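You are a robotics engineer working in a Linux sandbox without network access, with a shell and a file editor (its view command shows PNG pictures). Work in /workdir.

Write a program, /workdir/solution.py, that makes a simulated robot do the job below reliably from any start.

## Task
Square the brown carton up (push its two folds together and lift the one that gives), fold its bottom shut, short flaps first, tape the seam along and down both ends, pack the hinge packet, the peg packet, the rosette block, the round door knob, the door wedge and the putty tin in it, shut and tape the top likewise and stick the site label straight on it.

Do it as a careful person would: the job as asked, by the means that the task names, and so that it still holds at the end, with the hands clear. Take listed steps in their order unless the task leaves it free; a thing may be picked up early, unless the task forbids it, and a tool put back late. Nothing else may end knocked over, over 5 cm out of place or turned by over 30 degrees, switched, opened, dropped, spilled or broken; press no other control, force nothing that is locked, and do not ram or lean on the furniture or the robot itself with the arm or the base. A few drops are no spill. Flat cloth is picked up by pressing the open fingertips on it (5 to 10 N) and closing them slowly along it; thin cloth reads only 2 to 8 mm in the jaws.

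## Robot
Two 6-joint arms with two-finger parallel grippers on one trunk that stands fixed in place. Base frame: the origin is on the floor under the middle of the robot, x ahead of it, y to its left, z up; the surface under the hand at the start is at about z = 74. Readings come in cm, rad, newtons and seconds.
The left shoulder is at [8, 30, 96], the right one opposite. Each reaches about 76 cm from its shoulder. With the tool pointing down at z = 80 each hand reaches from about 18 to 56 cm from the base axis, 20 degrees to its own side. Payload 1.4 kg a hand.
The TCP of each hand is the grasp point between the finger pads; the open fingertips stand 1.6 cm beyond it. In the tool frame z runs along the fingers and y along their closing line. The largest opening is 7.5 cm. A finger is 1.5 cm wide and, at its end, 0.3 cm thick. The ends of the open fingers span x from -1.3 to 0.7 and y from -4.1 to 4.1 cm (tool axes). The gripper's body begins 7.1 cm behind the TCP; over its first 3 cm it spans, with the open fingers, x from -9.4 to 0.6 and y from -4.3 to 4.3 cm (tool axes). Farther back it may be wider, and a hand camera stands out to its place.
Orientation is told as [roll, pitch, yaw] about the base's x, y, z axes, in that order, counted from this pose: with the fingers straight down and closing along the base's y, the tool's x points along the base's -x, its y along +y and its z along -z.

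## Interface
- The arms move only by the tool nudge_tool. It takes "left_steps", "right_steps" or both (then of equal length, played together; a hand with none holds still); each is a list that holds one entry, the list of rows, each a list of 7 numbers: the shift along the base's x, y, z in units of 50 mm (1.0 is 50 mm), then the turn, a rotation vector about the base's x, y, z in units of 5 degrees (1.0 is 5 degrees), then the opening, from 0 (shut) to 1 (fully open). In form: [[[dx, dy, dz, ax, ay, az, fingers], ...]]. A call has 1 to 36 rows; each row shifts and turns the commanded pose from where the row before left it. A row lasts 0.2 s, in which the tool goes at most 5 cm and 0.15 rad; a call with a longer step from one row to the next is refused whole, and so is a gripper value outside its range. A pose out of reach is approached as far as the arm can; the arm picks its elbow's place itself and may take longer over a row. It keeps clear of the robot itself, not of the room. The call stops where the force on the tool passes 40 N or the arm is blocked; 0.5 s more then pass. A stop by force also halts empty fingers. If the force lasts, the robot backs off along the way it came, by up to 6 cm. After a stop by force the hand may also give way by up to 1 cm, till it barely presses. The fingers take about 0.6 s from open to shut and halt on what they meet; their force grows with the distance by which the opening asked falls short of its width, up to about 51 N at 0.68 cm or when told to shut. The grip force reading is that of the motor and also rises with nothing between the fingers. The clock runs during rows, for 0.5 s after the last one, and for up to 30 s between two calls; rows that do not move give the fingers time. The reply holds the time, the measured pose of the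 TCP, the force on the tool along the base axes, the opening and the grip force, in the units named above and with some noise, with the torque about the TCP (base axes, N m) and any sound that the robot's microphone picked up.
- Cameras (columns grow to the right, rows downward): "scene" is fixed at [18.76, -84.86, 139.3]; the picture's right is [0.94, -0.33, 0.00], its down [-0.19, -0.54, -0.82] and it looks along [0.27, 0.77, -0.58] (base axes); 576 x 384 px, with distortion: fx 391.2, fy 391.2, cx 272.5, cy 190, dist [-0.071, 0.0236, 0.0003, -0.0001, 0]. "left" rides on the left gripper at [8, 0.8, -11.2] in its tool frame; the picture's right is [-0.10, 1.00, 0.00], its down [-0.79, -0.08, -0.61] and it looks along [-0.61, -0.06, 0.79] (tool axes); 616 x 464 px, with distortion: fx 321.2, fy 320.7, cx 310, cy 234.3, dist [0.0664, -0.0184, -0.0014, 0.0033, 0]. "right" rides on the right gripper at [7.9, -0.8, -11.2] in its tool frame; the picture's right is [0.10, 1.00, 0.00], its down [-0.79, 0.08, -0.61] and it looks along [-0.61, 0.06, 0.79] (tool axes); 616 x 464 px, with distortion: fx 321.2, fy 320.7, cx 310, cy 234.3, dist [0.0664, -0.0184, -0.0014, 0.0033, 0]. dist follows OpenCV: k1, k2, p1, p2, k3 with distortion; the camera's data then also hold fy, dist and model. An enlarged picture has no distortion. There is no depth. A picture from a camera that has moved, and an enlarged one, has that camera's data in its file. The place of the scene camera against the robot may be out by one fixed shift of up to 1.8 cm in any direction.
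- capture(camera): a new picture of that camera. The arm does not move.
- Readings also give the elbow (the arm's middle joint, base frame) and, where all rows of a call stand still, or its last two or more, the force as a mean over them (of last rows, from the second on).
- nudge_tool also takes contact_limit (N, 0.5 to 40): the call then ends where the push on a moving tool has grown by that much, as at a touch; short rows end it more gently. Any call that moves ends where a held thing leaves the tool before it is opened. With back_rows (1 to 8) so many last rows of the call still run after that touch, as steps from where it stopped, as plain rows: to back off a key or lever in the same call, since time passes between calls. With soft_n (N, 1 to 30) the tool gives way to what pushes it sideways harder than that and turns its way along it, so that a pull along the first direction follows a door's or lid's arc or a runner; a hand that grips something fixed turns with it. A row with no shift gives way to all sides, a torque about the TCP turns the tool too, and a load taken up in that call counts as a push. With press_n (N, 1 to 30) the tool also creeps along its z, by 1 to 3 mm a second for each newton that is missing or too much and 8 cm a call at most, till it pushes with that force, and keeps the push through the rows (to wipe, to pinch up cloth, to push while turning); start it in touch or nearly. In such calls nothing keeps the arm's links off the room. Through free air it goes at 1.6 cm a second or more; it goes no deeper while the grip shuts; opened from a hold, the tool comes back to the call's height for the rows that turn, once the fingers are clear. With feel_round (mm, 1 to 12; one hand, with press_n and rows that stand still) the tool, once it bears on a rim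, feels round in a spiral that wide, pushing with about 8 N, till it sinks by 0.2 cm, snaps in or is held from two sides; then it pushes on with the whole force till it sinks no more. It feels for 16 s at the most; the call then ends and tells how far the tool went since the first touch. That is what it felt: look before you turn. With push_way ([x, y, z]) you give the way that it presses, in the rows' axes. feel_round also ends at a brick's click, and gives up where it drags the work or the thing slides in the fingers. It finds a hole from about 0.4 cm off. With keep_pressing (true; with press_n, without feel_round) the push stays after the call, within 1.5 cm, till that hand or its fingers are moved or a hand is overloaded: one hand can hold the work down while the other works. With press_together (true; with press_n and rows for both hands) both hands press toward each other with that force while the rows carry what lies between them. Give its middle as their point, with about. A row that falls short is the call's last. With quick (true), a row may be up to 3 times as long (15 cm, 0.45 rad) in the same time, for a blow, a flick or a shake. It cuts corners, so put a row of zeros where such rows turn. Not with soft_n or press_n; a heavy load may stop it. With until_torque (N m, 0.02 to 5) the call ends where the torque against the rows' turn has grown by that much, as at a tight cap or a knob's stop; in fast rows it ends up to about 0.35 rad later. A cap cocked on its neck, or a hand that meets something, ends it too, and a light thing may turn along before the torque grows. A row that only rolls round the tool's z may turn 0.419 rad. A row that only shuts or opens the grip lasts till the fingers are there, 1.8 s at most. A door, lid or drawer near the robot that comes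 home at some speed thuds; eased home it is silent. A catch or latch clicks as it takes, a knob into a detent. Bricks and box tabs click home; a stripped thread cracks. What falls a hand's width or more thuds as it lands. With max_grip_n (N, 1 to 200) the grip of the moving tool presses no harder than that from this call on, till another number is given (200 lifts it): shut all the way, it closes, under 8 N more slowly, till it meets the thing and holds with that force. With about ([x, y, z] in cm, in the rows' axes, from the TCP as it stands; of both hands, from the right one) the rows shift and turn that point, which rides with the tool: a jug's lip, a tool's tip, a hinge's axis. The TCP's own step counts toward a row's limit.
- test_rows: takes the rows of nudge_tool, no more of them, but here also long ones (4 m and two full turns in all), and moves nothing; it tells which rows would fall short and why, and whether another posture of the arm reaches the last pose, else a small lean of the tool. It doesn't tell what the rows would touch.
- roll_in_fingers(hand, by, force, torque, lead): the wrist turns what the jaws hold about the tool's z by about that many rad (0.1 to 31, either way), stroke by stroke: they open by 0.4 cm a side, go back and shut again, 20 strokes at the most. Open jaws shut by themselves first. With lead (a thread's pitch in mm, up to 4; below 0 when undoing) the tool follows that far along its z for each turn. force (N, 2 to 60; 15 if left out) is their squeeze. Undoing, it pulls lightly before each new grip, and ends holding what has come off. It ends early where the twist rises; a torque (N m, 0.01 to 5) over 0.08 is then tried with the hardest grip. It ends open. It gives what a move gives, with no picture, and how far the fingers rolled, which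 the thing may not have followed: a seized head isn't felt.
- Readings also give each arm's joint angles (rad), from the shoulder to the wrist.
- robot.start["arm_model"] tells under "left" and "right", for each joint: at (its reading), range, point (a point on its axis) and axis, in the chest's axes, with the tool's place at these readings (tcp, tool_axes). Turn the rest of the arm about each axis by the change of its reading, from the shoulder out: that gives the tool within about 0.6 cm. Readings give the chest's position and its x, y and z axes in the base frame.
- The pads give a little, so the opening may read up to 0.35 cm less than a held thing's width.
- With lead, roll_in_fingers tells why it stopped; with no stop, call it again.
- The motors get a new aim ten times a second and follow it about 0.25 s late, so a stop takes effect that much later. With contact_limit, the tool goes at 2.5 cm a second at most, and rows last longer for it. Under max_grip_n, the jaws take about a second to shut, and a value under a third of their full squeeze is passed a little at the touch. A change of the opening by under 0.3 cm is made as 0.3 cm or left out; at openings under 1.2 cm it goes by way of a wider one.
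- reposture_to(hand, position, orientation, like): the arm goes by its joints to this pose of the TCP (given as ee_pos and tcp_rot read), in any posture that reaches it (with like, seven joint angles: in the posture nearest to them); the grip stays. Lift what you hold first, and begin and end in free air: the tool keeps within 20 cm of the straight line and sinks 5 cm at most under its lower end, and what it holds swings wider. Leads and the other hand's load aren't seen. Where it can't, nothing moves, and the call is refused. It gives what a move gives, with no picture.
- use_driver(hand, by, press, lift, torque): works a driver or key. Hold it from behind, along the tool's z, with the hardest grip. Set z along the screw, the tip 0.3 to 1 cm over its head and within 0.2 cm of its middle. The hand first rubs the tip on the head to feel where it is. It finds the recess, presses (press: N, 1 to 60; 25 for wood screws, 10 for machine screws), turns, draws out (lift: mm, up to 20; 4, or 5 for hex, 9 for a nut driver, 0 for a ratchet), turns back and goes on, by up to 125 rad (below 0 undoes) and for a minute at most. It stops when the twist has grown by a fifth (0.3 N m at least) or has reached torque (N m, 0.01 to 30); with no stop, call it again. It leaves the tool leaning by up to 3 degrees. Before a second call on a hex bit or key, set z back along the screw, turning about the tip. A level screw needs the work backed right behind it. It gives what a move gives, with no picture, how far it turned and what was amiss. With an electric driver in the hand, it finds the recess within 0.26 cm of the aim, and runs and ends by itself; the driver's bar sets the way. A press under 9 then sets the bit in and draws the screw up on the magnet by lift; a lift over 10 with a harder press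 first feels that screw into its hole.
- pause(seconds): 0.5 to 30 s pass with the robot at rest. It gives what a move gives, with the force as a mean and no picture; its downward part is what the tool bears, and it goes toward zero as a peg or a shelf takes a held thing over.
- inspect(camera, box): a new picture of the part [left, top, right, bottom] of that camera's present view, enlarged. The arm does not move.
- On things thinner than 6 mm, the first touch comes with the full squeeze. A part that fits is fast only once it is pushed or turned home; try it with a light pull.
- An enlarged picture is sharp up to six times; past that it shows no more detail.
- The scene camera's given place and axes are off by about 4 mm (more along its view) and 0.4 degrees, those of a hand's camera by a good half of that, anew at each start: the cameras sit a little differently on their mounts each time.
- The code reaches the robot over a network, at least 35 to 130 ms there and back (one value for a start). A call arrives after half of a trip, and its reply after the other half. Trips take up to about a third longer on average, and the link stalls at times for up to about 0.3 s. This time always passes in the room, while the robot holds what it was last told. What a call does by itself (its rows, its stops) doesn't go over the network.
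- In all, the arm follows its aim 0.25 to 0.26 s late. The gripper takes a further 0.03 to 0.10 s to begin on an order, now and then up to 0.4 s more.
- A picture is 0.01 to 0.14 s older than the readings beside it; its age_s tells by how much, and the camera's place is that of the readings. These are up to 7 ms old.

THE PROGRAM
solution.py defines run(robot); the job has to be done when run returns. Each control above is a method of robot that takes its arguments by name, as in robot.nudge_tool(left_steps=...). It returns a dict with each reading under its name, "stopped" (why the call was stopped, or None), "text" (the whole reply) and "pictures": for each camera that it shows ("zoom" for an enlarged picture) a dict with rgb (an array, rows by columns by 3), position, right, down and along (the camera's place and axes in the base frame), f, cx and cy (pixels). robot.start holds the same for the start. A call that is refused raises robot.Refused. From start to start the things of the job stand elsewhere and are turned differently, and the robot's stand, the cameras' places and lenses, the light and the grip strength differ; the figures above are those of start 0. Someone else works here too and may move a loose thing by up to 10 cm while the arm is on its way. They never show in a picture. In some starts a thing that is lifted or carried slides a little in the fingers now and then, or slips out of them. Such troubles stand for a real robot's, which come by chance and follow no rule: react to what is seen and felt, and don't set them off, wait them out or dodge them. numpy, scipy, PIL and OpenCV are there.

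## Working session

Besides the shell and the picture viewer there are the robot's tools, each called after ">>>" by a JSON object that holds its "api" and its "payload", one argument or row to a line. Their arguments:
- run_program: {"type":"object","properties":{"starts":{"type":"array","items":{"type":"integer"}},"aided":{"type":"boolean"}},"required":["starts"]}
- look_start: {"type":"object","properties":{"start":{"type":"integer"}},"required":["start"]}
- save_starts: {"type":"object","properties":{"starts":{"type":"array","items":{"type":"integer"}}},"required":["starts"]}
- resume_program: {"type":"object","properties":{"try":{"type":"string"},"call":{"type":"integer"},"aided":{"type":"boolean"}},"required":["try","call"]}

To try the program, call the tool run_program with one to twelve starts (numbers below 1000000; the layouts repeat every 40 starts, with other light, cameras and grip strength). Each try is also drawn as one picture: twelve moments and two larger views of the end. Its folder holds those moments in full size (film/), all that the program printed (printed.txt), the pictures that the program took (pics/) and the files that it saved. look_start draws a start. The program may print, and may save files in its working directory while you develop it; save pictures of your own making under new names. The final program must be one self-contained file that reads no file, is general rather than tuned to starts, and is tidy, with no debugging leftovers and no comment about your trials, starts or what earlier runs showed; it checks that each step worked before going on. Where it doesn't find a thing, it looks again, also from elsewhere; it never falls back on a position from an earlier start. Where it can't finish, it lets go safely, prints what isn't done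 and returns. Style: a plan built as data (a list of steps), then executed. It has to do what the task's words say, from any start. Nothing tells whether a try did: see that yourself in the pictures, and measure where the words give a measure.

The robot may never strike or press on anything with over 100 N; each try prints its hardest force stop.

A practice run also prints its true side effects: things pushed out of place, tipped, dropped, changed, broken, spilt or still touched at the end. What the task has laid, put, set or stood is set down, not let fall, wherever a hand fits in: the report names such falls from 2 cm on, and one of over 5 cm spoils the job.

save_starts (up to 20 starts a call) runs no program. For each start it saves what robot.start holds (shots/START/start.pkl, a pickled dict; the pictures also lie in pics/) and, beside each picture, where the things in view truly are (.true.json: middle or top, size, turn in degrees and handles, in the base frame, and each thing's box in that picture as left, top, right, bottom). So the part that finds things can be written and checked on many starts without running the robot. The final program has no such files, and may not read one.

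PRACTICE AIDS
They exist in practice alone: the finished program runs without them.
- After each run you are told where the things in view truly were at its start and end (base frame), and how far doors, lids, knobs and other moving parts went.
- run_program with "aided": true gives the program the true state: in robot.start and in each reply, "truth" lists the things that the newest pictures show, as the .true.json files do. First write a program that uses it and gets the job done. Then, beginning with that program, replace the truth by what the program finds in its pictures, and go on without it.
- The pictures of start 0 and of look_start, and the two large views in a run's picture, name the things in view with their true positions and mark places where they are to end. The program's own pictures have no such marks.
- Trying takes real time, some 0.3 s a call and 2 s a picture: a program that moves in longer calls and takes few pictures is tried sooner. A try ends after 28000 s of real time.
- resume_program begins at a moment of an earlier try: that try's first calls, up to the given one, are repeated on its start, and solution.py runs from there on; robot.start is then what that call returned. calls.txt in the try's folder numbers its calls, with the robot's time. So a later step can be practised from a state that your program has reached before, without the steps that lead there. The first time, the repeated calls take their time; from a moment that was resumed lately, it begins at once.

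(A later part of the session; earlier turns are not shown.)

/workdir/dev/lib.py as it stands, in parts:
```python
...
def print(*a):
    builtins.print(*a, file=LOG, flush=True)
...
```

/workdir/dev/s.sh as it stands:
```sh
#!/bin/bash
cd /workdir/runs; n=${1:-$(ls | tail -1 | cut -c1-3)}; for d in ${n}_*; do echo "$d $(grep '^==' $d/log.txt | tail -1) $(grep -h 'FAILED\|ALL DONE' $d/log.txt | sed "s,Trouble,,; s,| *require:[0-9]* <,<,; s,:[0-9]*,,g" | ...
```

>>> {"api": "run_program", "payload": {
  "starts": [169,170,172,173,174,180,184,186],
  "aided": true
}}

```text
start 169: the program ran to its end; ended at 1523 s after 759 calls; force stops 0; side effects: none; picture: runs/123_start169/film.png
truly, at the start (base frame, cm): brown carton middle [49.5, 22.0, 74.2], turned -88.0 degrees; hinge packet middle [40.8, 40.5, 75.4], turned -28.0 degrees; brown carton inside top [45.1, 21.8, 82.8], turned -88.0 degrees; peg packet middle [73.4, 47.2, 75.7], turned -77.0 degrees; rosette block middle [53.8, 51.0, 75.2], turned -68.0 degrees; round door knob middle [45.4, 58.0, 75.9], turned 170.0 degrees; door wedge middle [65.3, 38.6, 75.5], turned -10.0 degrees; putty tin middle [64.9, 55.9, 75.7], turned -59.0 degrees; site label middle [63.0, -31.9, 81.5], turned -97.0 degrees; brown carton back bottom flap middle [40.8, 4.7, 75.2], turned to 0.0 degrees (shut 90.0, open 0.0); brown carton right bottom flap middle [41.3, 1.2, 74.5], turned to -0.0 degrees (shut 90.0, open 0.0); brown carton back wall middle [50.2, 5.0, 75.2], turned to 178.0 degrees (shut 90.0, open 0.0); brown carton front bottom flap middle [40.2, 21.6, 74.2], turned to 0.0 degrees (shut 90.0, open 0.0); brown carton left bottom flap middle [40.4, 25.2, 74.9], turned to 0.0 degrees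 (shut 90.0, open 0.0); brown carton back top flap middle [59.6, 5.4, 75.2], turned to 0.0 degrees (shut 90.0, open 0.0); brown carton left wall middle [49.4, 25.5, 74.9], turned to 2.0 degrees (shut 90.0, open 0.0)
truly, at the end (base frame, cm): brown carton middle [54.2, 8.3, 79.2], turned -86.0 degrees; site label middle [41.5, 7.0, 84.5], turned 5.0 degrees; brown carton left wall middle [44.8, 19.7, 79.2], turned to 88.7 degrees (shut 90.0, open 0.0); brown carton left top flap middle [45.1, 15.4, 83.9], turned to 89.9 degrees (shut 90.0, open 0.0); brown carton back top flap middle [41.2, 7.1, 84.3], turned to 90.2 degrees (shut 90.0, open 0.0); brown carton back wall middle [36.9, 6.8, 79.2], turned to 91.3 degrees (shut 90.0, open 0.0); brown carton front top flap middle [49.9, 8.0, 84.3], turned to 90.1 degrees (shut 90.0, open 0.0); brown carton right wall middle [46.3, -4.6, 79.2], turned to 88.7 degrees (shut 90.0, open 0.0); label feeder middle [65.6, -32.2, 77.7], turned -97.0 degrees
truly, parts that move: brown carton back bottom flap turns from 90 (shut) to 0 (open) degrees: 0 at the start, -4.7 to 90.5 on the way, 90 at the end; brown carton right bottom flap turns from 90 (shut) to 0 (open) degrees: -0 at the start, -1.5 to 165.4 on the way, 89.7 at the end; brown carton back wall turns from 90 (shut) to 0 (open) degrees: 178 at the start, 45 to 178 on the way, 91.3 at the end; brown carton front bottom flap turns from 90 (shut) to 0 (open) degrees: 0 at the start, -0.8 to 90.5 on the way, 90 at the end; brown carton left bottom flap turns from 90 (shut) to 0 (open) degrees: 0 at the start, 0 to 163.2 on the way, 89.7 at the end; brown carton back top flap turns from 90 (shut) to 0 (open) degrees: 0 at the start, -0.8 to 90.4 on the way, 90.2 at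 the end; brown carton left wall turns from 90 (shut) to 0 (open) degrees: 2 at the start, 2 to 130.4 on the way, 88.7 at the end; brown carton left top flap turns from 90 (shut) to 0 (open) degrees: 0 at the start, 0 to 140.7 on the way, 89.9 at the end
Trying again to lay the tape gun ready: the gun has slipped from the fingers.

start 170: the program ran to its end; ended at 1363 s after 704 calls; force stops 0; side effects: none; picture: runs/123_start170/film.png
truly, at the start (base frame, cm): brown carton middle [38.5, 14.4, 74.2], turned -83.0 degrees; hinge packet middle [37.3, 33.7, 75.4], turned -168.0 degrees; brown carton inside top [34.1, 13.9, 82.8], turned -83.0 degrees; peg packet middle [59.1, 38.3, 75.7], turned -47.0 degrees; rosette block middle [45.6, 42.4, 75.2], turned -64.0 degrees; round door knob middle [62.1, 16.4, 75.9], turned 105.0 degrees; door wedge middle [63.4, 2.5, 75.5], turned 114.0 degrees; putty tin middle [35.5, 45.0, 75.7], turned 49.0 degrees; site label middle [52.3, -41.8, 81.5], turned -92.0 degrees; brown carton left bottom flap middle [29.1, 16.8, 74.9], turned to 0.0 degrees (shut 90.0, open 0.0); brown carton left wall middle [38.1, 17.9, 74.9], turned to 2.0 degrees (shut 90.0, open 0.0); label feeder middle [54.9, -41.9, 77.7], turned -92.0 degrees; brown carton front bottom flap middle [29.2, 13.3, 74.2], turned to 0.0 degrees (shut 90.0, open 0.0); brown carton left top flap middle [47.0, 19.0, 74.9], turned to 0.0 degrees (shut 90.0, open 0.0); blue tape gun middle [53.4, -22.9, 76.9], turned 7.0 degrees; brown carton front top flap middle [47.8, 15.5, 74.2], turned to 0.0 degrees (shut 90.0, open 0.0)
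truly, at the end (base frame, cm): brown carton middle [49.9, -3.1, 79.2], turned -90.0 degrees; site label middle [37.1, -3.3, 84.5], turned 2.0 degrees; brown carton right wall middle [41.3, -15.5, 79.2], turned to 88.8 degrees (shut 90.0, open 0.0); brown carton right top flap middle [41.2, -11.2, 83.6], turned to 93.7 degrees (shut 90.0, open 0.0); label feeder middle [54.9, -41.9, 77.7], turned -92.0 degrees; brown carton left wall middle [41.1, 8.9, 79.2], turned to 88.8 degrees (shut 90.0, open 0.0); brown carton back top flap middle [36.9, -3.5, 84.3], turned to 90.2 degrees (shut 90.0, open 0.0); brown carton back wall middle [32.6, -3.5, 79.2], turned to 91.2 degrees (shut 90.0, open 0.0); blue tape gun middle [56.0, -22.1, 76.9], turned 11.0 degrees; brown carton front top flap middle [45.6, -3.1, 84.3], turned to 90.1 degrees (shut 90.0, open 0.0)
truly, parts that move: brown carton left bottom flap turns from 90 (shut) to 0 (open) degrees: 0 at the start, -0.3 to 162.5 on the way, 89.7 at the end; brown carton left wall turns from 90 (shut) to 0 (open) degrees: 2 at the start, 2 to 131.9 on the way, 88.8 at the end; brown carton front bottom flap turns from 90 (shut) to 0 (open) degrees: 0 at the start, -0.4 to 90.5 on the way, 90 at the end; brown carton left top flap turns from 90 (shut) to 0 (open) degrees: 0 at the start, 0 to 140.7 on the way, 89.9 at the end; brown carton front top flap turns from 90 (shut) to 0 (open) degrees: 0 at the start, -1.5 to 90.4 on the way, 90.1 at the end; brown carton right wall turns from 90 (shut) to 0 (open) degrees: 2 at the start, 2 to 135 on the way, 88.8 at the end; brown carton right top flap turns from 90 (shut) to 0 (open) degrees: -0 at the start, -1.5 to 154.1 on the way, 93.7 at the end; brown carton back wall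 turns from 90 (shut) to 0 (open) degrees: 178 at the start, 45 to 178 on the way, 91.2 at the end

start 172: the program ran to its end; ended at 1486 s after 720 calls; force stops 0; side effects: none; picture: runs/123_start172/film.png
truly, at the start (base frame, cm): brown carton middle [38.2, 7.2, 74.2], turned -72.0 degrees; hinge packet middle [27.2, 28.0, 75.4], turned 22.0 degrees; brown carton inside top [33.9, 5.8, 82.8], turned -72.0 degrees; peg packet middle [39.1, 39.3, 75.7], turned 46.0 degrees; rosette block middle [37.9, 25.7, 75.2], turned -8.0 degrees; round door knob middle [55.3, 43.6, 75.9], turned 51.0 degrees; door wedge middle [54.2, 22.4, 75.5], turned -88.0 degrees; putty tin middle [49.0, 33.6, 75.7], turned -90.0 degrees; brown carton front bottom flap middle [29.2, 4.3, 74.2], turned to 0.0 degrees (shut 90.0, open 0.0); brown carton back bottom flap middle [34.5, -11.8, 75.2], turned to 0.0 degrees (shut 90.0, open 0.0); brown carton left bottom flap middle [28.5, 7.8, 74.9], turned to 0.0 degrees (shut 90.0, open 0.0); brown carton back wall middle [43.4, -8.9, 75.2], turned to 178.0 degrees (shut 90.0, open 0.0); brown carton left wall middle [37.1, 10.6, 74.9], turned to 2.0 degrees (shut 90.0, open 0.0); brown carton left top flap middle [45.6, 13.3, 74.9], turned to 0.0 degrees (shut 90.0, open 0.0); brown carton front top flap middle [47.1, 10.1, 74.2], turned to 0.0 degrees (shut 90.0, open 0.0); brown carton back top flap middle [52.3, -6.0, 75.2], turned to 0.0 degrees (shut 90.0, open 0.0)
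truly, at the end (base frame, cm): brown carton middle [51.2, -3.4, 79.2], turned -90.0 degrees; site label middle [38.1, -3.3, 84.5], turned 2.0 degrees; label feeder middle [51.0, -47.5, 77.7], turned -94.0 degrees; brown carton right wall middle [42.5, -15.8, 79.2], turned to 88.8 degrees (shut 90.0, open 0.0); brown carton right top flap middle [42.4, -11.5, 83.7], turned to 92.2 degrees (shut 90.0, open 0.0); blue tape gun middle [50.9, -29.0, 76.9], turned 2.0 degrees; brown carton back top flap middle [38.1, -3.8, 84.3], turned to 90.2 degrees (shut 90.0, open 0.0); brown carton back wall middle [33.8, -3.8, 79.2], turned to 91.2 degrees (shut 90.0, open 0.0); brown carton left wall middle [42.5, 8.6, 79.2], turned to 88.8 degrees (shut 90.0, open 0.0); brown carton front top flap middle [46.9, -3.4, 84.3], turned to 90.1 degrees (shut 90.0, open 0.0)
truly, parts that move: brown carton front bottom flap turns from 90 (shut) to 0 (open) degrees: 0 at the start, -1 to 90.5 on the way, 90 at the end; brown carton back bottom flap turns from 90 (shut) to 0 (open) degrees: 0 at the start, -2.2 to 90.5 on the way, 90 at the end; brown carton left bottom flap turns from 90 (shut) to 0 (open) degrees: 0 at the start, 0 to 164 on the way, 89.7 at the end; brown carton back wall turns from 90 (shut) to 0 (open) degrees: 178 at the start, 45 to 178 on the way, 91.2 at the end; brown carton left wall turns from 90 (shut) to 0 (open) degrees: 2 at the start, 2 to 131 on the way, 88.8 at the end; brown carton left top flap turns from 90 (shut) to 0 (open) degrees: 0 at the start, -0.4 to 140.7 on the way, 89.9 at the end; brown carton front top flap turns from 90 (shut) to 0 (open) degrees: 0 at the start, -0.5 to 90.3 on the way, 90.1 at the end; brown carton back top flap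 turns from 90 (shut) to 0 (open) degrees: 0 at the start, -1.3 to 90.4 on the way, 90.2 at the end
Trying again to put the tape gun back: the gun has slipped from the fingers.

start 173: the program ran to its end; ended at 1280 s after 637 calls; force stops 0; side effects: none; picture: runs/123_start173/film.png
truly, at the start (base frame, cm): brown carton middle [44.3, 0.5, 74.2], turned -94.0 degrees; hinge packet middle [38.2, 23.7, 75.4], turned 88.0 degrees; brown carton inside top [39.9, 0.8, 82.8], turned -94.0 degrees; peg packet middle [32.0, 35.9, 75.7], turned -117.0 degrees; rosette block middle [61.7, 35.1, 75.2], turned -103.0 degrees; round door knob middle [48.3, 24.1, 75.9], turned 92.0 degrees; door wedge middle [44.4, 33.5, 75.5], turned -152.0 degrees; putty tin middle [59.0, 22.7, 75.7], turned -179.0 degrees; site label middle [44.8, -53.1, 81.5], turned -111.0 degrees; brown carton back bottom flap middle [33.9, -15.9, 75.2], turned to 0.0 degrees (shut 90.0, open 0.0); brown carton front bottom flap middle [35.0, 1.1, 74.2], turned to 0.0 degrees (shut 90.0, open 0.0); brown carton left bottom flap middle [35.6, 4.6, 74.9], turned to 0.0 degrees (shut 90.0, open 0.0); brown carton right bottom flap middle [34.1, -19.4, 74.5], turned to -0.0 degrees (shut 90.0, open 0.0); brown carton back wall middle [43.3, -16.4, 75.2], turned to 178.0 degrees (shut 90.0, open 0.0); brown carton left wall middle [44.6, 4.0, 74.9], turned to 2.0 degrees (shut 90.0, open 0.0); brown carton right wall middle [43.0, -20.0, 74.5], turned to 2.0 degrees (shut 90.0, open 0.0)
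truly, at the end (base frame, cm): brown carton middle [51.0, -5.4, 79.2], turned -89.0 degrees; site label middle [37.9, -5.2, 84.5], turned 2.0 degrees; label feeder middle [47.2, -54.0, 77.7], turned -111.0 degrees; brown carton right wall middle [42.5, -17.9, 79.2], turned to 88.7 degrees (shut 90.0, open 0.0); brown carton right top flap middle [42.3, -13.6, 83.7], turned to 93.4 degrees (shut 90.0, open 0.0); blue tape gun middle [55.3, -37.4, 76.9], turned 4.0 degrees; brown carton back top flap middle [37.9, -5.9, 84.3], turned to 90.1 degrees (shut 90.0, open 0.0); brown carton right bottom flap middle [42.3, -13.5, 74.5], turned to 89.7 degrees (shut 90.0, open 0.0); brown carton back wall middle [33.6, -6.0, 79.2], turned to 91.3 degrees (shut 90.0, open 0.0); brown carton front top flap middle [46.7, -5.4, 84.3], turned to 90.1 degrees (shut 90.0, open 0.0)
truly, parts that move: brown carton back bottom flap turns from 90 (shut) to 0 (open) degrees: 0 at the start, -1.7 to 90.4 on the way, 90 at the end; brown carton front bottom flap turns from 90 (shut) to 0 (open) degrees: 0 at the start, -0.8 to 90.5 on the way, 90 at the end; brown carton left bottom flap turns from 90 (shut) to 0 (open) degrees: 0 at the start, -1.6 to 164.2 on the way, 89.7 at the end; brown carton right bottom flap turns from 90 (shut) to 0 (open) degrees: -0 at the start, -0.3 to 163.6 on the way, 89.7 at the end; brown carton back wall turns from 90 (shut) to 0 (open) degrees: 178 at the start, 45 to 178 on the way, 91.3 at the end; brown carton left wall turns from 90 (shut) to 0 (open) degrees: 2 at the start, 2 to 130.8 on the way, 88.8 at the end; brown carton right wall turns from 90 (shut) to 0 (open) degrees: 2 at the start, 2 to 135 on the way, 88.7 at the end; brown carton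 back top flap turns from 90 (shut) to 0 (open) degrees: 0 at the start, -0.9 to 90.2 on the way, 90.1 at the end

start 174: the program ran to its end; ended at 1464 s after 745 calls; force stops 0; side effects: none; picture: runs/123_start174/film.png
truly, at the start (base frame, cm): brown carton middle [53.4, 9.0, 74.2], turned -83.0 degrees; hinge packet middle [31.2, 4.0, 75.4], turned 144.0 degrees; brown carton inside top [48.9, 8.4, 82.8], turned -83.0 degrees; peg packet middle [53.2, 50.0, 75.7], turned 44.0 degrees; rosette block middle [31.8, 38.0, 75.2], turned -95.0 degrees; round door knob middle [33.5, 28.1, 75.9], turned -126.0 degrees; door wedge middle [42.9, 31.1, 75.5], turned -76.0 degrees; putty tin middle [36.4, 46.3, 75.7], turned -65.0 degrees; site label middle [30.2, -48.5, 81.5], turned -84.0 degrees; brown carton back bottom flap middle [46.2, -9.0, 75.2], turned to 0.0 degrees (shut 90.0, open 0.0); brown carton front bottom flap middle [44.1, 7.8, 74.2], turned to 0.0 degrees (shut 90.0, open 0.0); brown carton right bottom flap middle [47.1, -12.5, 74.5], turned to -0.0 degrees (shut 90.0, open 0.0); brown carton left bottom flap middle [44.0, 11.4, 74.9], turned to 0.0 degrees (shut 90.0, open 0.0); brown carton back wall middle [55.5, -7.8, 75.2], turned to 178.0 degrees (shut 90.0, open 0.0); blue tape gun middle [46.5, -27.5, 76.9], turned -4.0 degrees; brown carton left wall middle [52.9, 12.5, 74.9], turned to 2.0 degrees (shut 90.0, open 0.0)
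truly, at the end (base frame, cm): brown carton middle [51.3, -5.5, 79.2], turned -94.0 degrees; site label middle [38.3, -4.7, 84.5], turned -4.0 degrees; label feeder middle [32.8, -48.2, 77.7], turned -84.0 degrees; brown carton right wall middle [41.8, -17.2, 79.2], turned to 89.0 degrees (shut 90.0, open 0.0); blue tape gun middle [48.3, -28.1, 76.9], turned -5.0 degrees; brown carton right top flap middle [42.1, -12.9, 83.9], turned to 90.6 degrees (shut 90.0, open 0.0); brown carton right bottom flap middle [42.1, -12.9, 74.5], turned to 89.7 degrees (shut 90.0, open 0.0); brown carton back top flap middle [38.3, -4.8, 84.3], turned to 90.0 degrees (shut 90.0, open 0.0); brown carton back wall middle [34.0, -4.5, 79.2], turned to 91.0 degrees (shut 90.0, open 0.0); brown carton front top flap middle [47.0, -5.2, 84.3], turned to 90.1 degrees (shut 90.0, open 0.0)
truly, parts that move: brown carton back bottom flap turns from 90 (shut) to 0 (open) degrees: 0 at the start, -1.5 to 90.4 on the way, 90 at the end; brown carton front bottom flap turns from 90 (shut) to 0 (open) degrees: 0 at the start, -1.3 to 90.5 on the way, 90 at the end; brown carton right bottom flap turns from 90 (shut) to 0 (open) degrees: -0 at the start, -1 to 164 on the way, 89.7 at the end; brown carton left bottom flap turns from 90 (shut) to 0 (open) degrees: 0 at the start, -0.8 to 163.2 on the way, 89.7 at the end; brown carton back wall turns from 90 (shut) to 0 (open) degrees: 178 at the start, 45 to 178 on the way, 91 at the end; brown carton left wall turns from 90 (shut) to 0 (open) degrees: 2 at the start, 2 to 133.5 on the way, 89 at the end; brown carton left top flap turns from 90 (shut) to 0 (open) degrees: 0 at the start, 0 to 140.7 on the way, 89.9 at the end; brown carton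 front top flap turns from 90 (shut) to 0 (open) degrees: 0 at the start, -1.4 to 90.3 on the way, 90.1 at the end

start 180: the program ran to its end; ended at 1358 s after 690 calls; force stops 0; side effects: none; picture: runs/123_start180/film.png
truly, at the start (base frame, cm): brown carton middle [37.2, 19.0, 74.2], turned -79.0 degrees; hinge packet middle [45.7, 47.6, 75.4], turned -4.0 degrees; brown carton inside top [32.8, 18.2, 82.8], turned -79.0 degrees; peg packet middle [47.4, 38.0, 75.7], turned -167.0 degrees; rosette block middle [57.5, 17.5, 75.2], turned -86.0 degrees; round door knob middle [36.4, 40.3, 75.9], turned 135.0 degrees; door wedge middle [60.1, 30.5, 75.5], turned 167.0 degrees; putty tin middle [33.9, 58.3, 75.7], turned 105.0 degrees; brown carton back bottom flap middle [31.1, 0.6, 75.2], turned to 0.0 degrees (shut 90.0, open 0.0); brown carton left bottom flap middle [27.7, 20.8, 74.9], turned to 0.0 degrees (shut 90.0, open 0.0); brown carton left wall middle [36.6, 22.5, 74.9], turned to 2.0 degrees (shut 90.0, open 0.0); brown carton back wall middle [40.3, 2.3, 75.2], turned to 178.0 degrees (shut 90.0, open 0.0); brown carton front bottom flap middle [28.0, 17.3, 74.2], turned to 0.0 degrees (shut 90.0, open 0.0); brown carton left top flap middle [45.4, 24.1, 74.9], turned to 0.0 degrees (shut 90.0, open 0.0); brown carton front top flap middle [46.4, 20.8, 74.2], turned to 0.0 degrees (shut 90.0, open 0.0); brown carton back top flap middle [49.6, 4.1, 75.2], turned to 0.0 degrees (shut 90.0, open 0.0)
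truly, at the end (base frame, cm): brown carton middle [50.8, 5.2, 79.2], turned -90.0 degrees; site label middle [38.2, 4.9, 84.5], turned -1.0 degrees; label feeder middle [36.9, -37.2, 77.7], turned -69.0 degrees; brown carton left wall middle [42.1, 17.2, 79.2], turned to 88.7 degrees (shut 90.0, open 0.0); brown carton left top flap middle [42.2, 12.9, 83.9], turned to 89.9 degrees (shut 90.0, open 0.0); brown carton back top flap middle [37.7, 4.9, 84.3], turned to 90.1 degrees (shut 90.0, open 0.0); brown carton back wall middle [33.4, 4.9, 79.2], turned to 91.3 degrees (shut 90.0, open 0.0); brown carton right wall middle [42.0, -7.1, 79.2], turned to 88.7 degrees (shut 90.0, open 0.0); brown carton front top flap middle [46.4, 5.2, 84.3], turned to 90.1 degrees (shut 90.0, open 0.0); brown carton right top flap middle [42.0, -2.8, 83.8], turned to 91.7 degrees (shut 90.0, open 0.0); blue tape gun middle [52.2, -16.6, 76.9], turned -4.0 degrees
truly, parts that move: brown carton back bottom flap turns from 90 (shut) to 0 (open) degrees: 0 at the start, -1.3 to 90.5 on the way, 90 at the end; brown carton left bottom flap turns from 90 (shut) to 0 (open) degrees: 0 at the start, -0.2 to 162.7 on the way, 89.7 at the end; brown carton left wall turns from 90 (shut) to 0 (open) degrees: 2 at the start, 2 to 130.8 on the way, 88.7 at the end; brown carton back wall turns from 90 (shut) to 0 (open) degrees: 178 at the start, 45 to 178 on the way, 91.3 at the end; brown carton front bottom flap turns from 90 (shut) to 0 (open) degrees: 0 at the start, -0.4 to 90.4 on the way, 90 at the end; brown carton left top flap turns from 90 (shut) to 0 (open) degrees: 0 at the start, 0 to 140.7 on the way, 89.9 at the end; brown carton front top flap turns from 90 (shut) to 0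 (open) degrees: 0 at the start, -0.5 to 90.3 on the way, 90.1 at the end; brown carton back top flap turns from 90 (shut) to 0 (open) degrees: 0 at the start, -1 to 90.3 on the way, 90.1 at the end
Trying again to pack thing 3 of 6: the fingers have come down on the door wedge.

start 184: the program ran to its end; ended at 1332 s after 690 calls; force stops 0; side effects: none; picture: runs/123_start184/film.png
truly, at the start (base frame, cm): brown carton middle [36.7, 21.7, 74.2], turned -68.0 degrees; hinge packet middle [34.1, 42.8, 75.4], turned -83.0 degrees; brown carton inside top [32.6, 20.1, 82.8], turned -68.0 degrees; peg packet middle [26.8, 57.1, 75.7], turned -80.0 degrees; rosette block middle [41.3, 64.6, 75.2], turned 133.0 degrees; round door knob middle [43.4, 47.2, 75.9], turned -73.0 degrees; door wedge middle [53.8, 40.9, 75.5], turned 57.0 degrees; putty tin middle [54.1, 59.6, 75.7], turned -48.0 degrees; site label middle [39.1, -31.2, 81.5], turned -97.0 degrees; brown carton back bottom flap middle [34.4, 2.5, 75.2], turned to 0.0 degrees (shut 90.0, open 0.0); brown carton back wall middle [43.1, 6.0, 75.2], turned to 178.0 degrees (shut 90.0, open 0.0); brown carton front bottom flap middle [28.1, 18.2, 74.2], turned to 0.0 degrees (shut 90.0, open 0.0); brown carton left bottom flap middle [27.1, 21.6, 74.9], turned to 0.0 degrees (shut 90.0, open 0.0); blue tape gun middle [41.8, -14.4, 76.9], turned 4.0 degrees; brown carton left wall middle [35.4, 25.0, 74.9], turned to 2.0 degrees (shut 90.0, open 0.0); brown carton back top flap middle [51.8, 9.5, 75.2], turned to 0.0 degrees (shut 90.0, open 0.0)
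truly, at the end (base frame, cm): brown carton middle [50.7, 9.8, 79.2], turned -85.0 degrees; site label middle [37.8, 8.6, 84.5], turned 6.0 degrees; label feeder middle [41.6, -31.5, 77.7], turned -97.0 degrees; brown carton left wall middle [41.0, 20.9, 79.2], turned to 88.7 degrees (shut 90.0, open 0.0); brown carton left top flap middle [41.5, 16.6, 83.9], turned to 89.9 degrees (shut 90.0, open 0.0); blue tape gun middle [42.8, -13.9, 76.9], turned 6.0 degrees; brown carton back top flap middle [37.8, 8.2, 84.3], turned to 90.2 degrees (shut 90.0, open 0.0); brown carton back wall middle [33.5, 7.8, 79.2], turned to 91.3 degrees (shut 90.0, open 0.0); brown carton front top flap middle [46.4, 9.4, 84.3], turned to 90.1 degrees (shut 90.0, open 0.0); brown carton right wall middle [43.2, -3.4, 79.2], turned to 88.7 degrees (shut 90.0, open 0.0)
truly, parts that move: brown carton back bottom flap turns from 90 (shut) to 0 (open) degrees: 0 at the start, -3.7 to 90.5 on the way, 90 at the end; brown carton back wall turns from 90 (shut) to 0 (open) degrees: 178 at the start, 45 to 178 on the way, 91.3 at the end; brown carton front bottom flap turns from 90 (shut) to 0 (open) degrees: 0 at the start, -0.7 to 90.5 on the way, 90 at the end; brown carton left bottom flap turns from 90 (shut) to 0 (open) degrees: 0 at the start, -0.2 to 163.3 on the way, 89.7 at the end; brown carton left wall turns from 90 (shut) to 0 (open) degrees: 2 at the start, 2 to 130.7 on the way, 88.7 at the end; brown carton back top flap turns from 90 (shut) to 0 (open) degrees: 0 at the start, -1.8 to 90.4 on the way, 90.2 at the end; brown carton left top flap turns from 90 (shut) to 0 (open) degrees: 0 at the start, 0 to 140.7 on the way, 89.9 at the end; brown carton front top flap turns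 from 90 (shut) to 0 (open) degrees: 0 at the start, -1.9 to 90.3 on the way, 90.1 at the end

start 186: the program ran to its end; ended at 1303 s after 660 calls; force stops 0; side effects: none; picture: runs/123_start186/film.png
truly, at the start (base frame, cm): brown carton middle [42.5, 18.8, 74.2], turned -96.0 degrees; hinge packet middle [34.6, 55.4, 75.4], turned 30.0 degrees; brown carton inside top [38.1, 19.3, 82.8], turned -96.0 degrees; peg packet middle [31.3, 39.2, 75.7], turned -102.0 degrees; rosette block middle [40.5, 43.8, 75.2], turned 27.0 degrees; round door knob middle [50.2, 40.2, 75.9], turned 158.0 degrees; door wedge middle [61.0, 39.9, 75.5], turned -104.0 degrees; putty tin middle [62.4, 55.0, 75.7], turned 44.0 degrees; site label middle [36.3, -36.5, 81.5], turned -98.0 degrees; brown carton back bottom flap middle [31.4, 2.9, 75.2], turned to 0.0 degrees (shut 90.0, open 0.0); brown carton back wall middle [40.7, 1.9, 75.2], turned to 178.0 degrees (shut 90.0, open 0.0); brown carton front bottom flap middle [33.2, 19.8, 74.2], turned to 0.0 degrees (shut 90.0, open 0.0); brown carton back top flap middle [50.0, 0.9, 75.2], turned to 0.0 degrees (shut 90.0, open 0.0); brown carton left bottom flap middle [33.9, 23.2, 74.9], turned to 0.0 degrees (shut 90.0, open 0.0); brown carton left wall middle [42.9, 22.3, 74.9], turned to 2.0 degrees (shut 90.0, open 0.0); brown carton front top flap middle [51.8, 17.8, 74.2], turned to 0.0 degrees (shut 90.0, open 0.0)
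truly, at the end (base frame, cm): brown carton middle [51.0, 2.3, 79.2], turned -91.0 degrees; site label middle [38.3, 3.3, 84.5], turned 0.0 degrees; label feeder middle [38.8, -36.8, 77.7], turned -98.0 degrees; brown carton left wall middle [42.6, 14.5, 79.2], turned to 88.8 degrees (shut 90.0, open 0.0); brown carton right wall middle [42.0, -9.8, 79.2], turned to 88.8 degrees (shut 90.0, open 0.0); brown carton right top flap middle [42.0, -5.5, 83.9], turned to 89.9 degrees (shut 90.0, open 0.0); blue tape gun middle [53.9, -18.9, 76.9], turned -2.0 degrees; brown carton back top flap middle [37.9, 2.3, 84.3], turned to 90.1 degrees (shut 90.0, open 0.0); brown carton back wall middle [33.6, 2.4, 79.2], turned to 91.2 degrees (shut 90.0, open 0.0); brown carton right bottom flap middle [42.0, -5.5, 74.5], turned to 89.7 degrees (shut 90.0, open 0.0)
truly, parts that move: brown carton back bottom flap turns from 90 (shut) to 0 (open) degrees: 0 at the start, -3.2 to 90.5 on the way, 90 at the end; brown carton back wall turns from 90 (shut) to 0 (open) degrees: 178 at the start, 45 to 178 on the way, 91.2 at the end; brown carton front bottom flap turns from 90 (shut) to 0 (open) degrees: 0 at the start, -1.3 to 90.5 on the way, 90 at the end; brown carton back top flap turns from 90 (shut) to 0 (open) degrees: 0 at the start, -1.2 to 90.3 on the way, 90.1 at the end; brown carton left bottom flap turns from 90 (shut) to 0 (open) degrees: 0 at the start, -0.5 to 162.7 on the way, 89.7 at the end; brown carton left wall turns from 90 (shut) to 0 (open) degrees: 2 at the start, 2 to 131 on the way, 88.8 at the end; brown carton front top flap turns from 90 (shut) to 0 (open) degrees: 0 at the start, -1 to 90.3 on the way, 90 at the end; brown carton left top flap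 turns from 90 (shut) to 0 (open) degrees: 0 at the start, 0 to 140.7 on the way, 89.8 at the end
```

```bash
cd /workdir && dev/s.sh
```

```text
123_start169 == 57 let_go t=1522.8 call=759 cpu=0 mb=475 FAILED in 2 park_gun t=102 call=45 ('the gun has slipped from the fingers')  | lose < send < send < move < go < take_gun < park_gun
ALL DONE
123_start170 == 57 let_go t=1363.0 call=704 cpu=0 mb=519 ALL DONE
123_start172 == 57 let_go t=1485.5 call=720 cpu=0 mb=490 FAILED in 53 return_gun t=1263 call=590 ('the gun has slipped from the fingers')  | lose < send < send < settle < move < go < lay_gun < return_gun
ALL DONE
123_start173 == 57 let_go t=1280.2 call=637 cpu=0 mb=490 ALL DONE
123_start174 == 57 let_go t=1464.3 call=745 cpu=0 mb=516 ALL DONE
123_start180 == 57 let_go t=1358.3 call=690 cpu=0 mb=495 FAILED in 30 pack_one t=707 call=352 ('the fingers have come down on the door wedge')  < take < put_in < pack_one
ALL DONE
123_start184 == 57 let_go t=1332.2 call=690 cpu=0 mb=487 ALL DONE
123_start186 == 57 let_go t=1303.1 call=660 cpu=0 mb=509 ALL DONE
```

```bash
cd /workdir && cat tmp/tp.py; cat tmp/pk.py; python3 tmp/pk.py 123 2>&1 | cut -c1-200 | tail -30
```

```text
import re,sys,glob
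for f in sorted(sum([glob.glob(f'/workdir/runs/{r}*/log.txt') for r in sys.argv[1:]],[])):
    cur=None
    for l in open(f):
        if l.startswith('   sight'):
            if cur: print(cur)
            cur=f.split('/')[-2][:11]+' '+' '.join(l.split()[1:]).ljust(14)
        elif cur is not None:
            m=re.match(r'\s+<(roll|sight)>.*err \[(.*?)\] rot \[(.*?)\] roller \[(.*?)\]',l)
            if m and m[1]=='roll': cur+=' |'+' '.join(m[4].split()).rjust(14)
            if m and m[1]=='roll' and cur.count('|')==3: cur+=' r'+','.join(x.rstrip('.') for x in m[3].split())
            h=re.search(r'heard: ([a-z, ]*)',l)
            if h: cur+=' '+''.join(w[0].upper() for w in h[1].replace(',',' ').split())
            if '<end>' in l or l.startswith(('==','FAILED')): print(cur[:150]); cur=None
import re,sys,glob,numpy as np
num=lambda s:[float(x) for x in re.findall(r'-?\d+\.?\d*',s)]
for f in sorted(sum([glob.glob(f'runs/{r}_start*/log.txt') for r in sys.argv[1:]],[])):
    L=open(f).read().split('\n'); out=[]; last=None; inpack=False; est=None
    for i,l in enumerate(L):
        m=re.match(r'\s+seen xy=\[(.*?)\].*\| err \[(.*?)\]',l)
        if m: last=np.array(num(m[2])); pos=np.array(num(m[1]))
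        if l.startswith('== 27'): out.append('ref %4.1f %4.1f'%tuple(last)); est=pos; true=pos-last
        m=re.match(r'\s+<in> t=\d+ (\w+)\s.*err \[(.*?)\]',l)
        if m and est is not None:
            est=(est+pos)/2 if '107' in f or '108' in f else pos
            t=np.array(num(re.search(r'xy=\[(.*?)\]',L[i+1])[1])) if 'xy=' in L[i+1] else true
            e=np.array(num(m[2]))
            out.append(f"{m[1][:3]} f{last[1]:4.1f} p{e[1]:4.1f}" + (' M' if np.linalg.norm(t-true)>.4 else '')); true=t
        if '<over>' in l and est is not None: out.append(re.search(r'up=\[\s*\d+\s+\d+',l)[0]); break
    if out: print(f[5:-8].ljust(12),' | '.join(out))
123_start169 ref  0.1  0.2 | hin f 0.2 p-0.3 | ros f 0.2 p-0.4 | doo f-0.1 p 0.4 | peg f 0.1 p 0.4 | rou f-0.0 p-0.3 | put f 0.1 p-0.3 | up=[153 141
123_start170 ref -0.2 -0.1 | hin f 0.0 p-0.0 | ros f-0.3 p-0.2 | doo f-0.3 p-0.1 M | peg f-0.2 p 0.2 | put f-0.3 p-0.5 | rou f-0.3 p-0.8 | up=[154 141
123_start172 ref  0.1  0.2 | hin f-0.4 p 0.2 | ros f-0.5 p 0.8 | doo f-0.4 p-0.2 M | peg f-0.6 p 0.8 | put f-0.6 p-0.5 | rou f-0.5 p 0.6 | up=[152 141
123_start173 ref -0.2  0.0 | hin f 0.2 p-0.2 | doo f 0.2 p 0.5 | peg f 0.2 p 0.8 | ros f 0.1 p-0.3 | rou f 0.3 p-0.8 | put f 0.3 p-0.4 | up=[154 141
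123_start174 ref -0.0 -0.3 | ros f-0.3 p 0.4 | doo f 0.0 p 0.2 | hin f-0.4 p-0.1 | peg f-0.4 p 0.7 | rou f-0.3 p-0.0 | put f-0.4 p-0.3 | up=[149 141
123_start180 ref  0.0 -0.0 | hin f-0.2 p-0.4 | ros f-0.1 p-0.3 | doo f-0.1 p 0.3 | peg f-0.1 p 0.2 | rou f-0.2 p 0.6 | put f-0.3 p-0.3 | up=[151 141
123_start184 ref  0.2  0.2 | hin f 0.2 p-0.3 | doo f-0.1 p 0.1 | peg f-0.2 p 0.4 | ros f-0.1 p 0.2 | rou f-0.1 p-0.6 | put f-0.2 p-0.9 | up=[153 141
123_start186 ref -0.0  0.0 | ros f-0.2 p 0.2 | hin f-0.2 p-0.4 | doo f-0.0 p 0.1 | peg f-0.3 p 0.3 | rou f-0.2 p-0.5 | put f-0.0 p-0.3 | up=[148 141
```

```bash
cd /workdir && cat src/g_tape.py
```

```text
# ---------------------------------------------------------------- the tape gun

ROLLER, HANDLE, ROLL = vec(14.15, -5.05, 0), vec(-7, -1.7, 0.1), vec(3.4, 0.8, 0)
REVERSED = rpy(0, 0, 180)
CAMERA_DROOP = 1.2
GUN = np.array([(u, -1.7, 0, 1.9) for u in (-13.8, -11, -8, -5)]
               + [(*(ROLL + 2.8 * turn(Z, angle) @ X), 3.0) for angle in range(0, 360, 60)]
               + [(10, -3, 0, 2.9), (14.15, -5, 1.5, 1.4), (14.15, -5, -1.5, 1.4)])


def hold_of(gun, grip, up=0.0):
    return gun.centre + gun.axes @ HANDLE + up * Z, gun.axes @ grip


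def carrying_grip(home):
    """The fingers point the farther ahead, the farther away the gun belongs."""
    return rpy(0, np.interp(home.centre[0], [40, 52], [-12, -35]), 0)


def taping_place(bot):
    """A little to the right of the work place, as far as the feeder leaves room for the gun."""
    places = [vec(max(40, bot.known['work place'][0]), y, TABLE) for y in (-5, -4, -3, -2, -1)]
    return max(places, key=lambda place: min(4.0, bot.things['feeder'].distance(place + vec(0, -17.6, 9))))


def parking_place(bot):
    """A free place where the gun lies across the right arm, so that the hand can take it either way round."""
    place = taping_place(bot)
    fixed = [bot.things['feeder'], Thing((30, 34, 27), place + 2 * Y)]
    lying = fixed + [Thing((27, 45, 2), flat.place, flat.yaw) for flat in track_of(bot)[::3]]
    lying.append(Thing((16, 12, 8), bot.known['squaring place'] - vec(3, 24, 0)))
    choices = []
    for radius in range(18, 49, 2):
        for bearing in range(-80, 40, 4):
            for across in (-110, -100, -90, -80, -70, 70, 80, 90, 100, 110):
                axes = turn(Z, bearing + across)
                gun = Thing(SIZES['gun'], vec(6, -30, 0) + turn(Z, bearing) @ X * radius - axes @ HANDLE, bearing + across, name='gun')
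                spheres = moved(GUN, gun.centre, axes)
                on_table = min(spheres[4:, 0].min() - bot.known['edges'][0], spheres[4:, 1].min() - bot.known['edges'][1])
                choices.append((min(room(spheres, lying), on_table + 1, 5.0), gun))
    best = (-np.inf, None)
    for free, gun in sorted(choices, key=lambda c: (-c[0], norm(c[1].centre - bot.things['gun'].centre))):
        if free <= best[0]:
            break
        poses = [hold_of(gun, grip, up) for grip in (carrying_grip(bot.things['gun']), REVERSED) for up in (0, 8)]
        hands = [PLATFORM, fixed[0], Thing((17.4, 24.4, 19.2), place)]
        if reach('right', poses) > 0.08:
            free = min(free, *(1 + room(body('right', joints('right', *pose)[0], 5)[:-3], hands) for pose in poses))
            best = max(best, (free, gun), key=lambda choice: choice[0])
    require(best[0] > -1, 'there is no room to lay the tape gun by')
    note('park', best[0], best[1].centre, best[1].yaw)
    return best[1]


def hold_gun(bot, shift, axes):
    bot.known['gun in hand'] = shift, axes
    bot.right.hold('gun', moved(GUN, shift, axes), (4.2, shift + axes @ X), shift + axes @ ROLLER)


def take_gun(bot, grip):
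    def plan():
        p, R = hold_of(bot.things['gun'], grip)
        return dict(right=(p - 5 * R[:, 2] + 2 * Z, R, 1)), p, R

    _, p, R = approach(bot, 'gun', plan)
    gun, arm = bot.things['gun'], bot.right
    bot.known['target'] = 'gun'
    bot.go('right', (p - 3.5 * R[:, 2], R, 0.8), settle=1)
    bot.go('right', (p,), step=1, settle=1)
    bot.go('right', (None, None, 0), rest=4)
    require(1.5 < arm.opening < 2.9, 'the handle of the tape gun is not in the fingers')
    p, R = arm.pose()
    shift, axes = R.T @ (gun.centre - p), grip.T
    shift[1] = -(axes @ HANDLE)[1]
    hold_gun(bot, shift, axes)
    bot.known.setdefault('home of the gun', bot.things['gun'])
    del bot.things['gun']
    spy_gun(bot, 'taken')
    bot.go('right', (arm.aim[0] + 9 * Z,), step=2)


def gun_pose(bot, point, at, axes):
    """The tool pose that brings a point of the held gun to a place, with the gun's axes as given."""
    shift, held = bot.known['gun in hand']
    R = axes @ held.T
    return at - axes @ point - R @ shift, R


def lay_gun(bot, gun):
    p, R = gun_pose(bot, NONE, gun.centre, gun.axes)
    travel(bot, right=(p + 9 * Z, R, 0))
    bot.go('right', (p + 3 * Z,), settle=1)
    spy_gun(bot, 'over')
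    bot.go('right', (p,), step=0.6, rest=1)
    bot.right.hold(None)
    bot.things['gun'] = gun
    bot.known['target'] = 'gun'
    bot.go('right', (None, None, 0.7), rest=3)
    bot.go('right', (p - 5 * R[:, 2] + 2 * Z,))
    spy_gun(bot, 'laid')


def gun_room(bot, gun, grip):
    """The room and reach, as one figure, that the hand has for taking the gun from a place or laying it there."""
    poses = [hold_of(gun, grip, up) for up in (0, 8)]
    return min(20 * reach('right', poses), *(clearance(bot, 'right', pose, 6, blocks_of(bot, 'gun'), -1) for pose in poses))


def park_gun(bot):
    """Takes the gun from wherever it lies to its parking place."""
    gun = find(bot, 'gun', hands=['right'])
    if 'parking place' not in bot.known:
        bot.known['parking place'] = parking_place(bot)
    place = bot.known['parking place']
    options = [carrying_grip(gun)] + [rpy(roll, pitch, yaw) for roll in (0, 15, -15) for pitch in (-12, -35, 0, 20) for yaw in (0, 180)]
    take_gun(bot, max(options, key=lambda grip: min(0.5, gun_room(bot, gun, grip), gun_room(bot, place, grip))))
    lay_gun(bot, place)


def fetch_gun(bot, grip):
    """Takes the gun by a given grip; where it has come to lie badly for that, it is first parked anew."""
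    gun = find(bot, 'gun', hands=['right'])
    if gun_room(bot, gun, grip) < 0 and norm(hold_of(gun, grip)[0] - hold_of(bot.known['parking place'], grip)[0]) > 3:
        park_gun(bot)
    take_gun(bot, grip)


def make_room_for_gun(bot):
    """Slides the carton to the left as far as the gun and the hand that holds it need."""
    home, box = bot.known['home of the gun'], find(bot, 'carton')
    hand = body('right', joints('right', *hold_of(home, carrying_grip(home)))[0], 5.5)
    spheres = np.vstack([hand, moved(GUN, home.centre, home.axes)])
    shift = next(y for y in range(30) if room(spheres, [box.but(place=box.place + y * Y).block()]) > 3.5)
    if shift:
        swivel(bot, LONG, 0, box.yaw + 90, 0, box.place + (shift + 1) * Y)


def return_gun(bot):
    home = bot.known['home of the gun']
    fetch_gun(bot, carrying_grip(home))
    lay_gun(bot, home)
    gun = find(bot, 'gun', hands=['right'])
    require(norm(gun.centre - home.centre) < 4 and abs(wrap(gun.yaw - home.yaw)) < 20, 'the tape gun is not back in its place')


def hold_down(bot):
    """The left hand presses on both long flaps, on the left half of the seam."""
    box = bot.things['carton']
    R = end_on(box.axes[:, 1], 40)
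    p = tip(box.centre + 6 * box.axes[:, 1] + (WALL + CARD) * Z, R)
    travel(bot, left=(p + 4 * Z, R, 0.65))
    bot.go('left', (p + Z,), (p,), (None, None, None, -16 * Z), step=1)


def rolling(bot, y, z, lean, push=NONE):
    """The waypoint with the gun's roller so far along the seam from its middle, and so high over it."""
    box = bot.things['carton']
    along = box.axes[:, 1]
    u, v = along * sin(lean) - Z * cos(lean), -along * cos(lean) - Z * sin(lean)
    at = box.centre + y * along + (WALL + CARD + z) * Z
    return *gun_pose(bot, ROLLER, at, np.column_stack([u, v, np.cross(u, v)])), 0, push


def roller_at(bot):
    """How far beside the seam, along it from its middle and over it the readings put the roller."""
    box, (p, R) = bot.things['carton'], bot.right.pose()
    return (p + R @ bot.right.point - box.centre) @ box.axes - (WALL + CARD) * Z


def sight_roller(bot):
    """The left camera sees the gun's roller; that tells how the gun has shifted in the other hand."""
    view, (p, R), (shift, axes) = bot.look('left'), bot.right.pose(), bot.known['gun in hand']
    rows, columns, (down, _, across) = line(-6, 6, 121), line(-11, 11, 221), (R @ axes).T
    grid = p + R @ bot.right.point + rows[:, None, None] * down + columns[:, None] * across
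    orange = likeness(tones(view.sample(view.rgb, grid)) - view.table, 'orange')
    orange = cv2.morphologyEx(np.float32(orange), cv2.MORPH_CLOSE, np.ones((15, 1)))
    pattern = np.pad(np.ones((25, 47), np.float32), ((0, 8), (8, 8)), constant_values=-1)
    match = cv2.matchTemplate(orange, pattern, cv2.TM_CCORR) / pattern.size
    row, column = np.unravel_index(match.argmax(), match.shape)
    lower, aside = rows[row + 14] - CAMERA_DROOP, columns[column + 31]
    note('   sight', match.max(), lower, aside); spy_gun(bot, 'sight'); note(roller_at(bot))
    if match.max() > 0.4:
        F = turn(axes[:, 1], -np.degrees(aside / (ROLLER - HANDLE)[0]))
        hold_gun(bot, F @ shift + lower * axes[:, 0], F @ axes)


def start_tape(bot, aside):
    """Rolls up the right end wall, over the edge and on to the middle of the seam. True if the tape has stuck."""
    across, along, _ = bot.things['carton'].axes.T

    def roll(*stages, **options):
        ways = [rolling(bot, *stage) for stage in stages]
        bot.go('right', *[(p + aside * across, *rest) for p, *rest in ways], **options)
        spy_gun(bot, 'roll'); note(roller_at(bot))
        return roller_at(bot)

    roll((-15, -6.8, 8), step=1.5, settle=2)
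    bot.heard = ''
    wall = roll((-13.4, -6.8, 8), (-13.4, -6.8, 8, 4.5 * along), step=0.6, rest=1)[1]
    note('wall', wall + 13.4)
    bot.things['carton'] = bot.things['carton'].but(place=bot.things['carton'].place + np.clip(wall + 13.4, -1.2, 1.2) * along)
    roll((-13.4, -6.4, 8, 7.5 * along), (-13.4, -2.2, 8, 7.5 * along), (-13.4, -1.5, 8, 3 * along), (-13.7, -0.8, 8), step=0.6)
    if 'rip' in bot.heard:
        bot.heard = ''
        roll((-13.6, 2, 5), (-10.6, 2.4, 0), step=0.8, settle=1)
        y = roll((-10.6, 1.2, 0), (-10.4, 1.2, 0, 1.5 * along - 8 * Z), (-1, 1.2, 0, along - 8 * Z), step=0.6)[1]
        if abs(y + 1) < 3 and bot.heard.count('rip') > 1 and 'snap' not in bot.heard:
            return True
    _, y, z = roller_at(bot)
    roll((y, z, 5), (y - 2, z + 0.5, 5), (y - 2.5, 4, 5), (-16, 4, 8), step=1)
    return False


def lay_tape(bot):
    """Rolls a strip up the right end wall and along the whole seam; the left hand makes way once the tape holds."""
    along = bot.things['carton'].axes[:, 1]
    travel(bot, right=rolling(bot, -16, 4, 8)[:3])
    for aside in (0.3, 0.3, -1.2, 1.8):
        bot.go('right', rolling(bot, -15.5, 3.2, 8), settle=1)
        sight_roller(bot)
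        if start_tape(bot, aside):
            break
    else:
        raise Trouble('the tape does not stick')
    p, R = bot.left.aim
    bot.go('left', (None, None, None, NONE), (p + 3 * Z,), step=1)
    bot.go('left', (p + 5 * Z + 10 * along,), *swing('left', (p + 5 * Z + 10 * along, R), posture('left', ASIDE), 3), step=4.5)
    stages = (10.5, 1.2, 5, along - 8 * Z), (11.7, 1.2, 8, along - 6 * Z), (13, 1.4, 10)
    bot.go('right', *[rolling(bot, *stage) for stage in stages], step=1)
    spy_gun(bot, 'end')
    bot.known['taped'] = True


def cut_tape(bot):
    """Lowers the roller beyond the far edge till the blade behind it meets the tape."""
    for y, lean in ((14.6, 10), (15.6, 20), (14.2, 25)):
        for z in np.arange(-0.8, -5, -0.8):
            if not bot.heard.endswith('snap'):
                bot.go('right', *[rolling(bot, y, 1.5, lean)] * int(z > -1), rolling(bot, y, z, lean), step=0.6, rest=1)
                spy_gun(bot, 'cut')
        cut = bot.heard.endswith('snap')
        bot.go('right', rolling(bot, y, 2, lean), step=1)
        if cut:
            return bot.go('right', rolling(bot, 15, 5, 5), rolling(bot, -12, 7, 0), step=4)
    raise Trouble('the tape is not cut')


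def taped(bot, views, points, across):
    """The share of the points in view on the carton at which a picture shows tape, which is less blue than the card beside it."""
    found, in_view = np.zeros((2, len(points)), bool)
    for view in views:
        spots = np.array([points + aside * across for aside in (-6, -0.4, 0.4, 6)])
        shown = (view.sample(view.free, spots) > 250).all(0)
        shown &= first_hit(view.eye, points, bot.things['carton'].shape()[0]) > 0.985
        blue = tones(view.sample(view.rgb, spots))[..., 2]
        found |= shown & (blue[[1, 2]].max(0) < blue[[0, 3]].mean(0) - 0.15)
        in_view |= shown
        note('   tape', view.camera, np.where(shown, (blue[[1, 2]].max(0) - blue[[0, 3]].mean(0)) * 100, 99).round().astype(int))
    return found.sum() / max(in_view.sum(), len(points) / 2)


def lay_gun_by(bot):
    lay_gun(bot, bot.known['parking place'])


def check_strip(bot):
    """Looks whether the strip runs up the right end and along the seam."""
    box = find(bot, 'carton')
    views, (across, along, _) = bot.known['last views'], box.axes.T
    top = box.centre + (WALL + CARD) * Z
    end = top - (LONG + CARD) * along
    require(taped(bot, views, line(end - Z, end - 4 * Z, 6), across) > 0.8, 'the tape is not down the end of the carton', Doubt)
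    require(taped(bot, views, line(end + along, top + 9 * along, 20), across) > 0.8, 'the tape is not along the seam', Doubt)
```

```bash
cd /workdir && python3 - <<'E'
import cv2,glob,numpy as np
ims=[]
for d in sorted(glob.glob('runs/123_start*')):
    fs=sorted(glob.glob(d+'/film/*')); print(d,[f.split('/')[-1] for f in fs][-4:]) if not ims else None
    im=cv2.imread(d+'/film.png'); ims.append(im)
print(ims[0].shape)
E
```

```text
runs/123_start169 ['08_1291s.png', '09_1428s.png', '10_1448s.png', '11_1523s.png']
(1000, 1280, 3)
```

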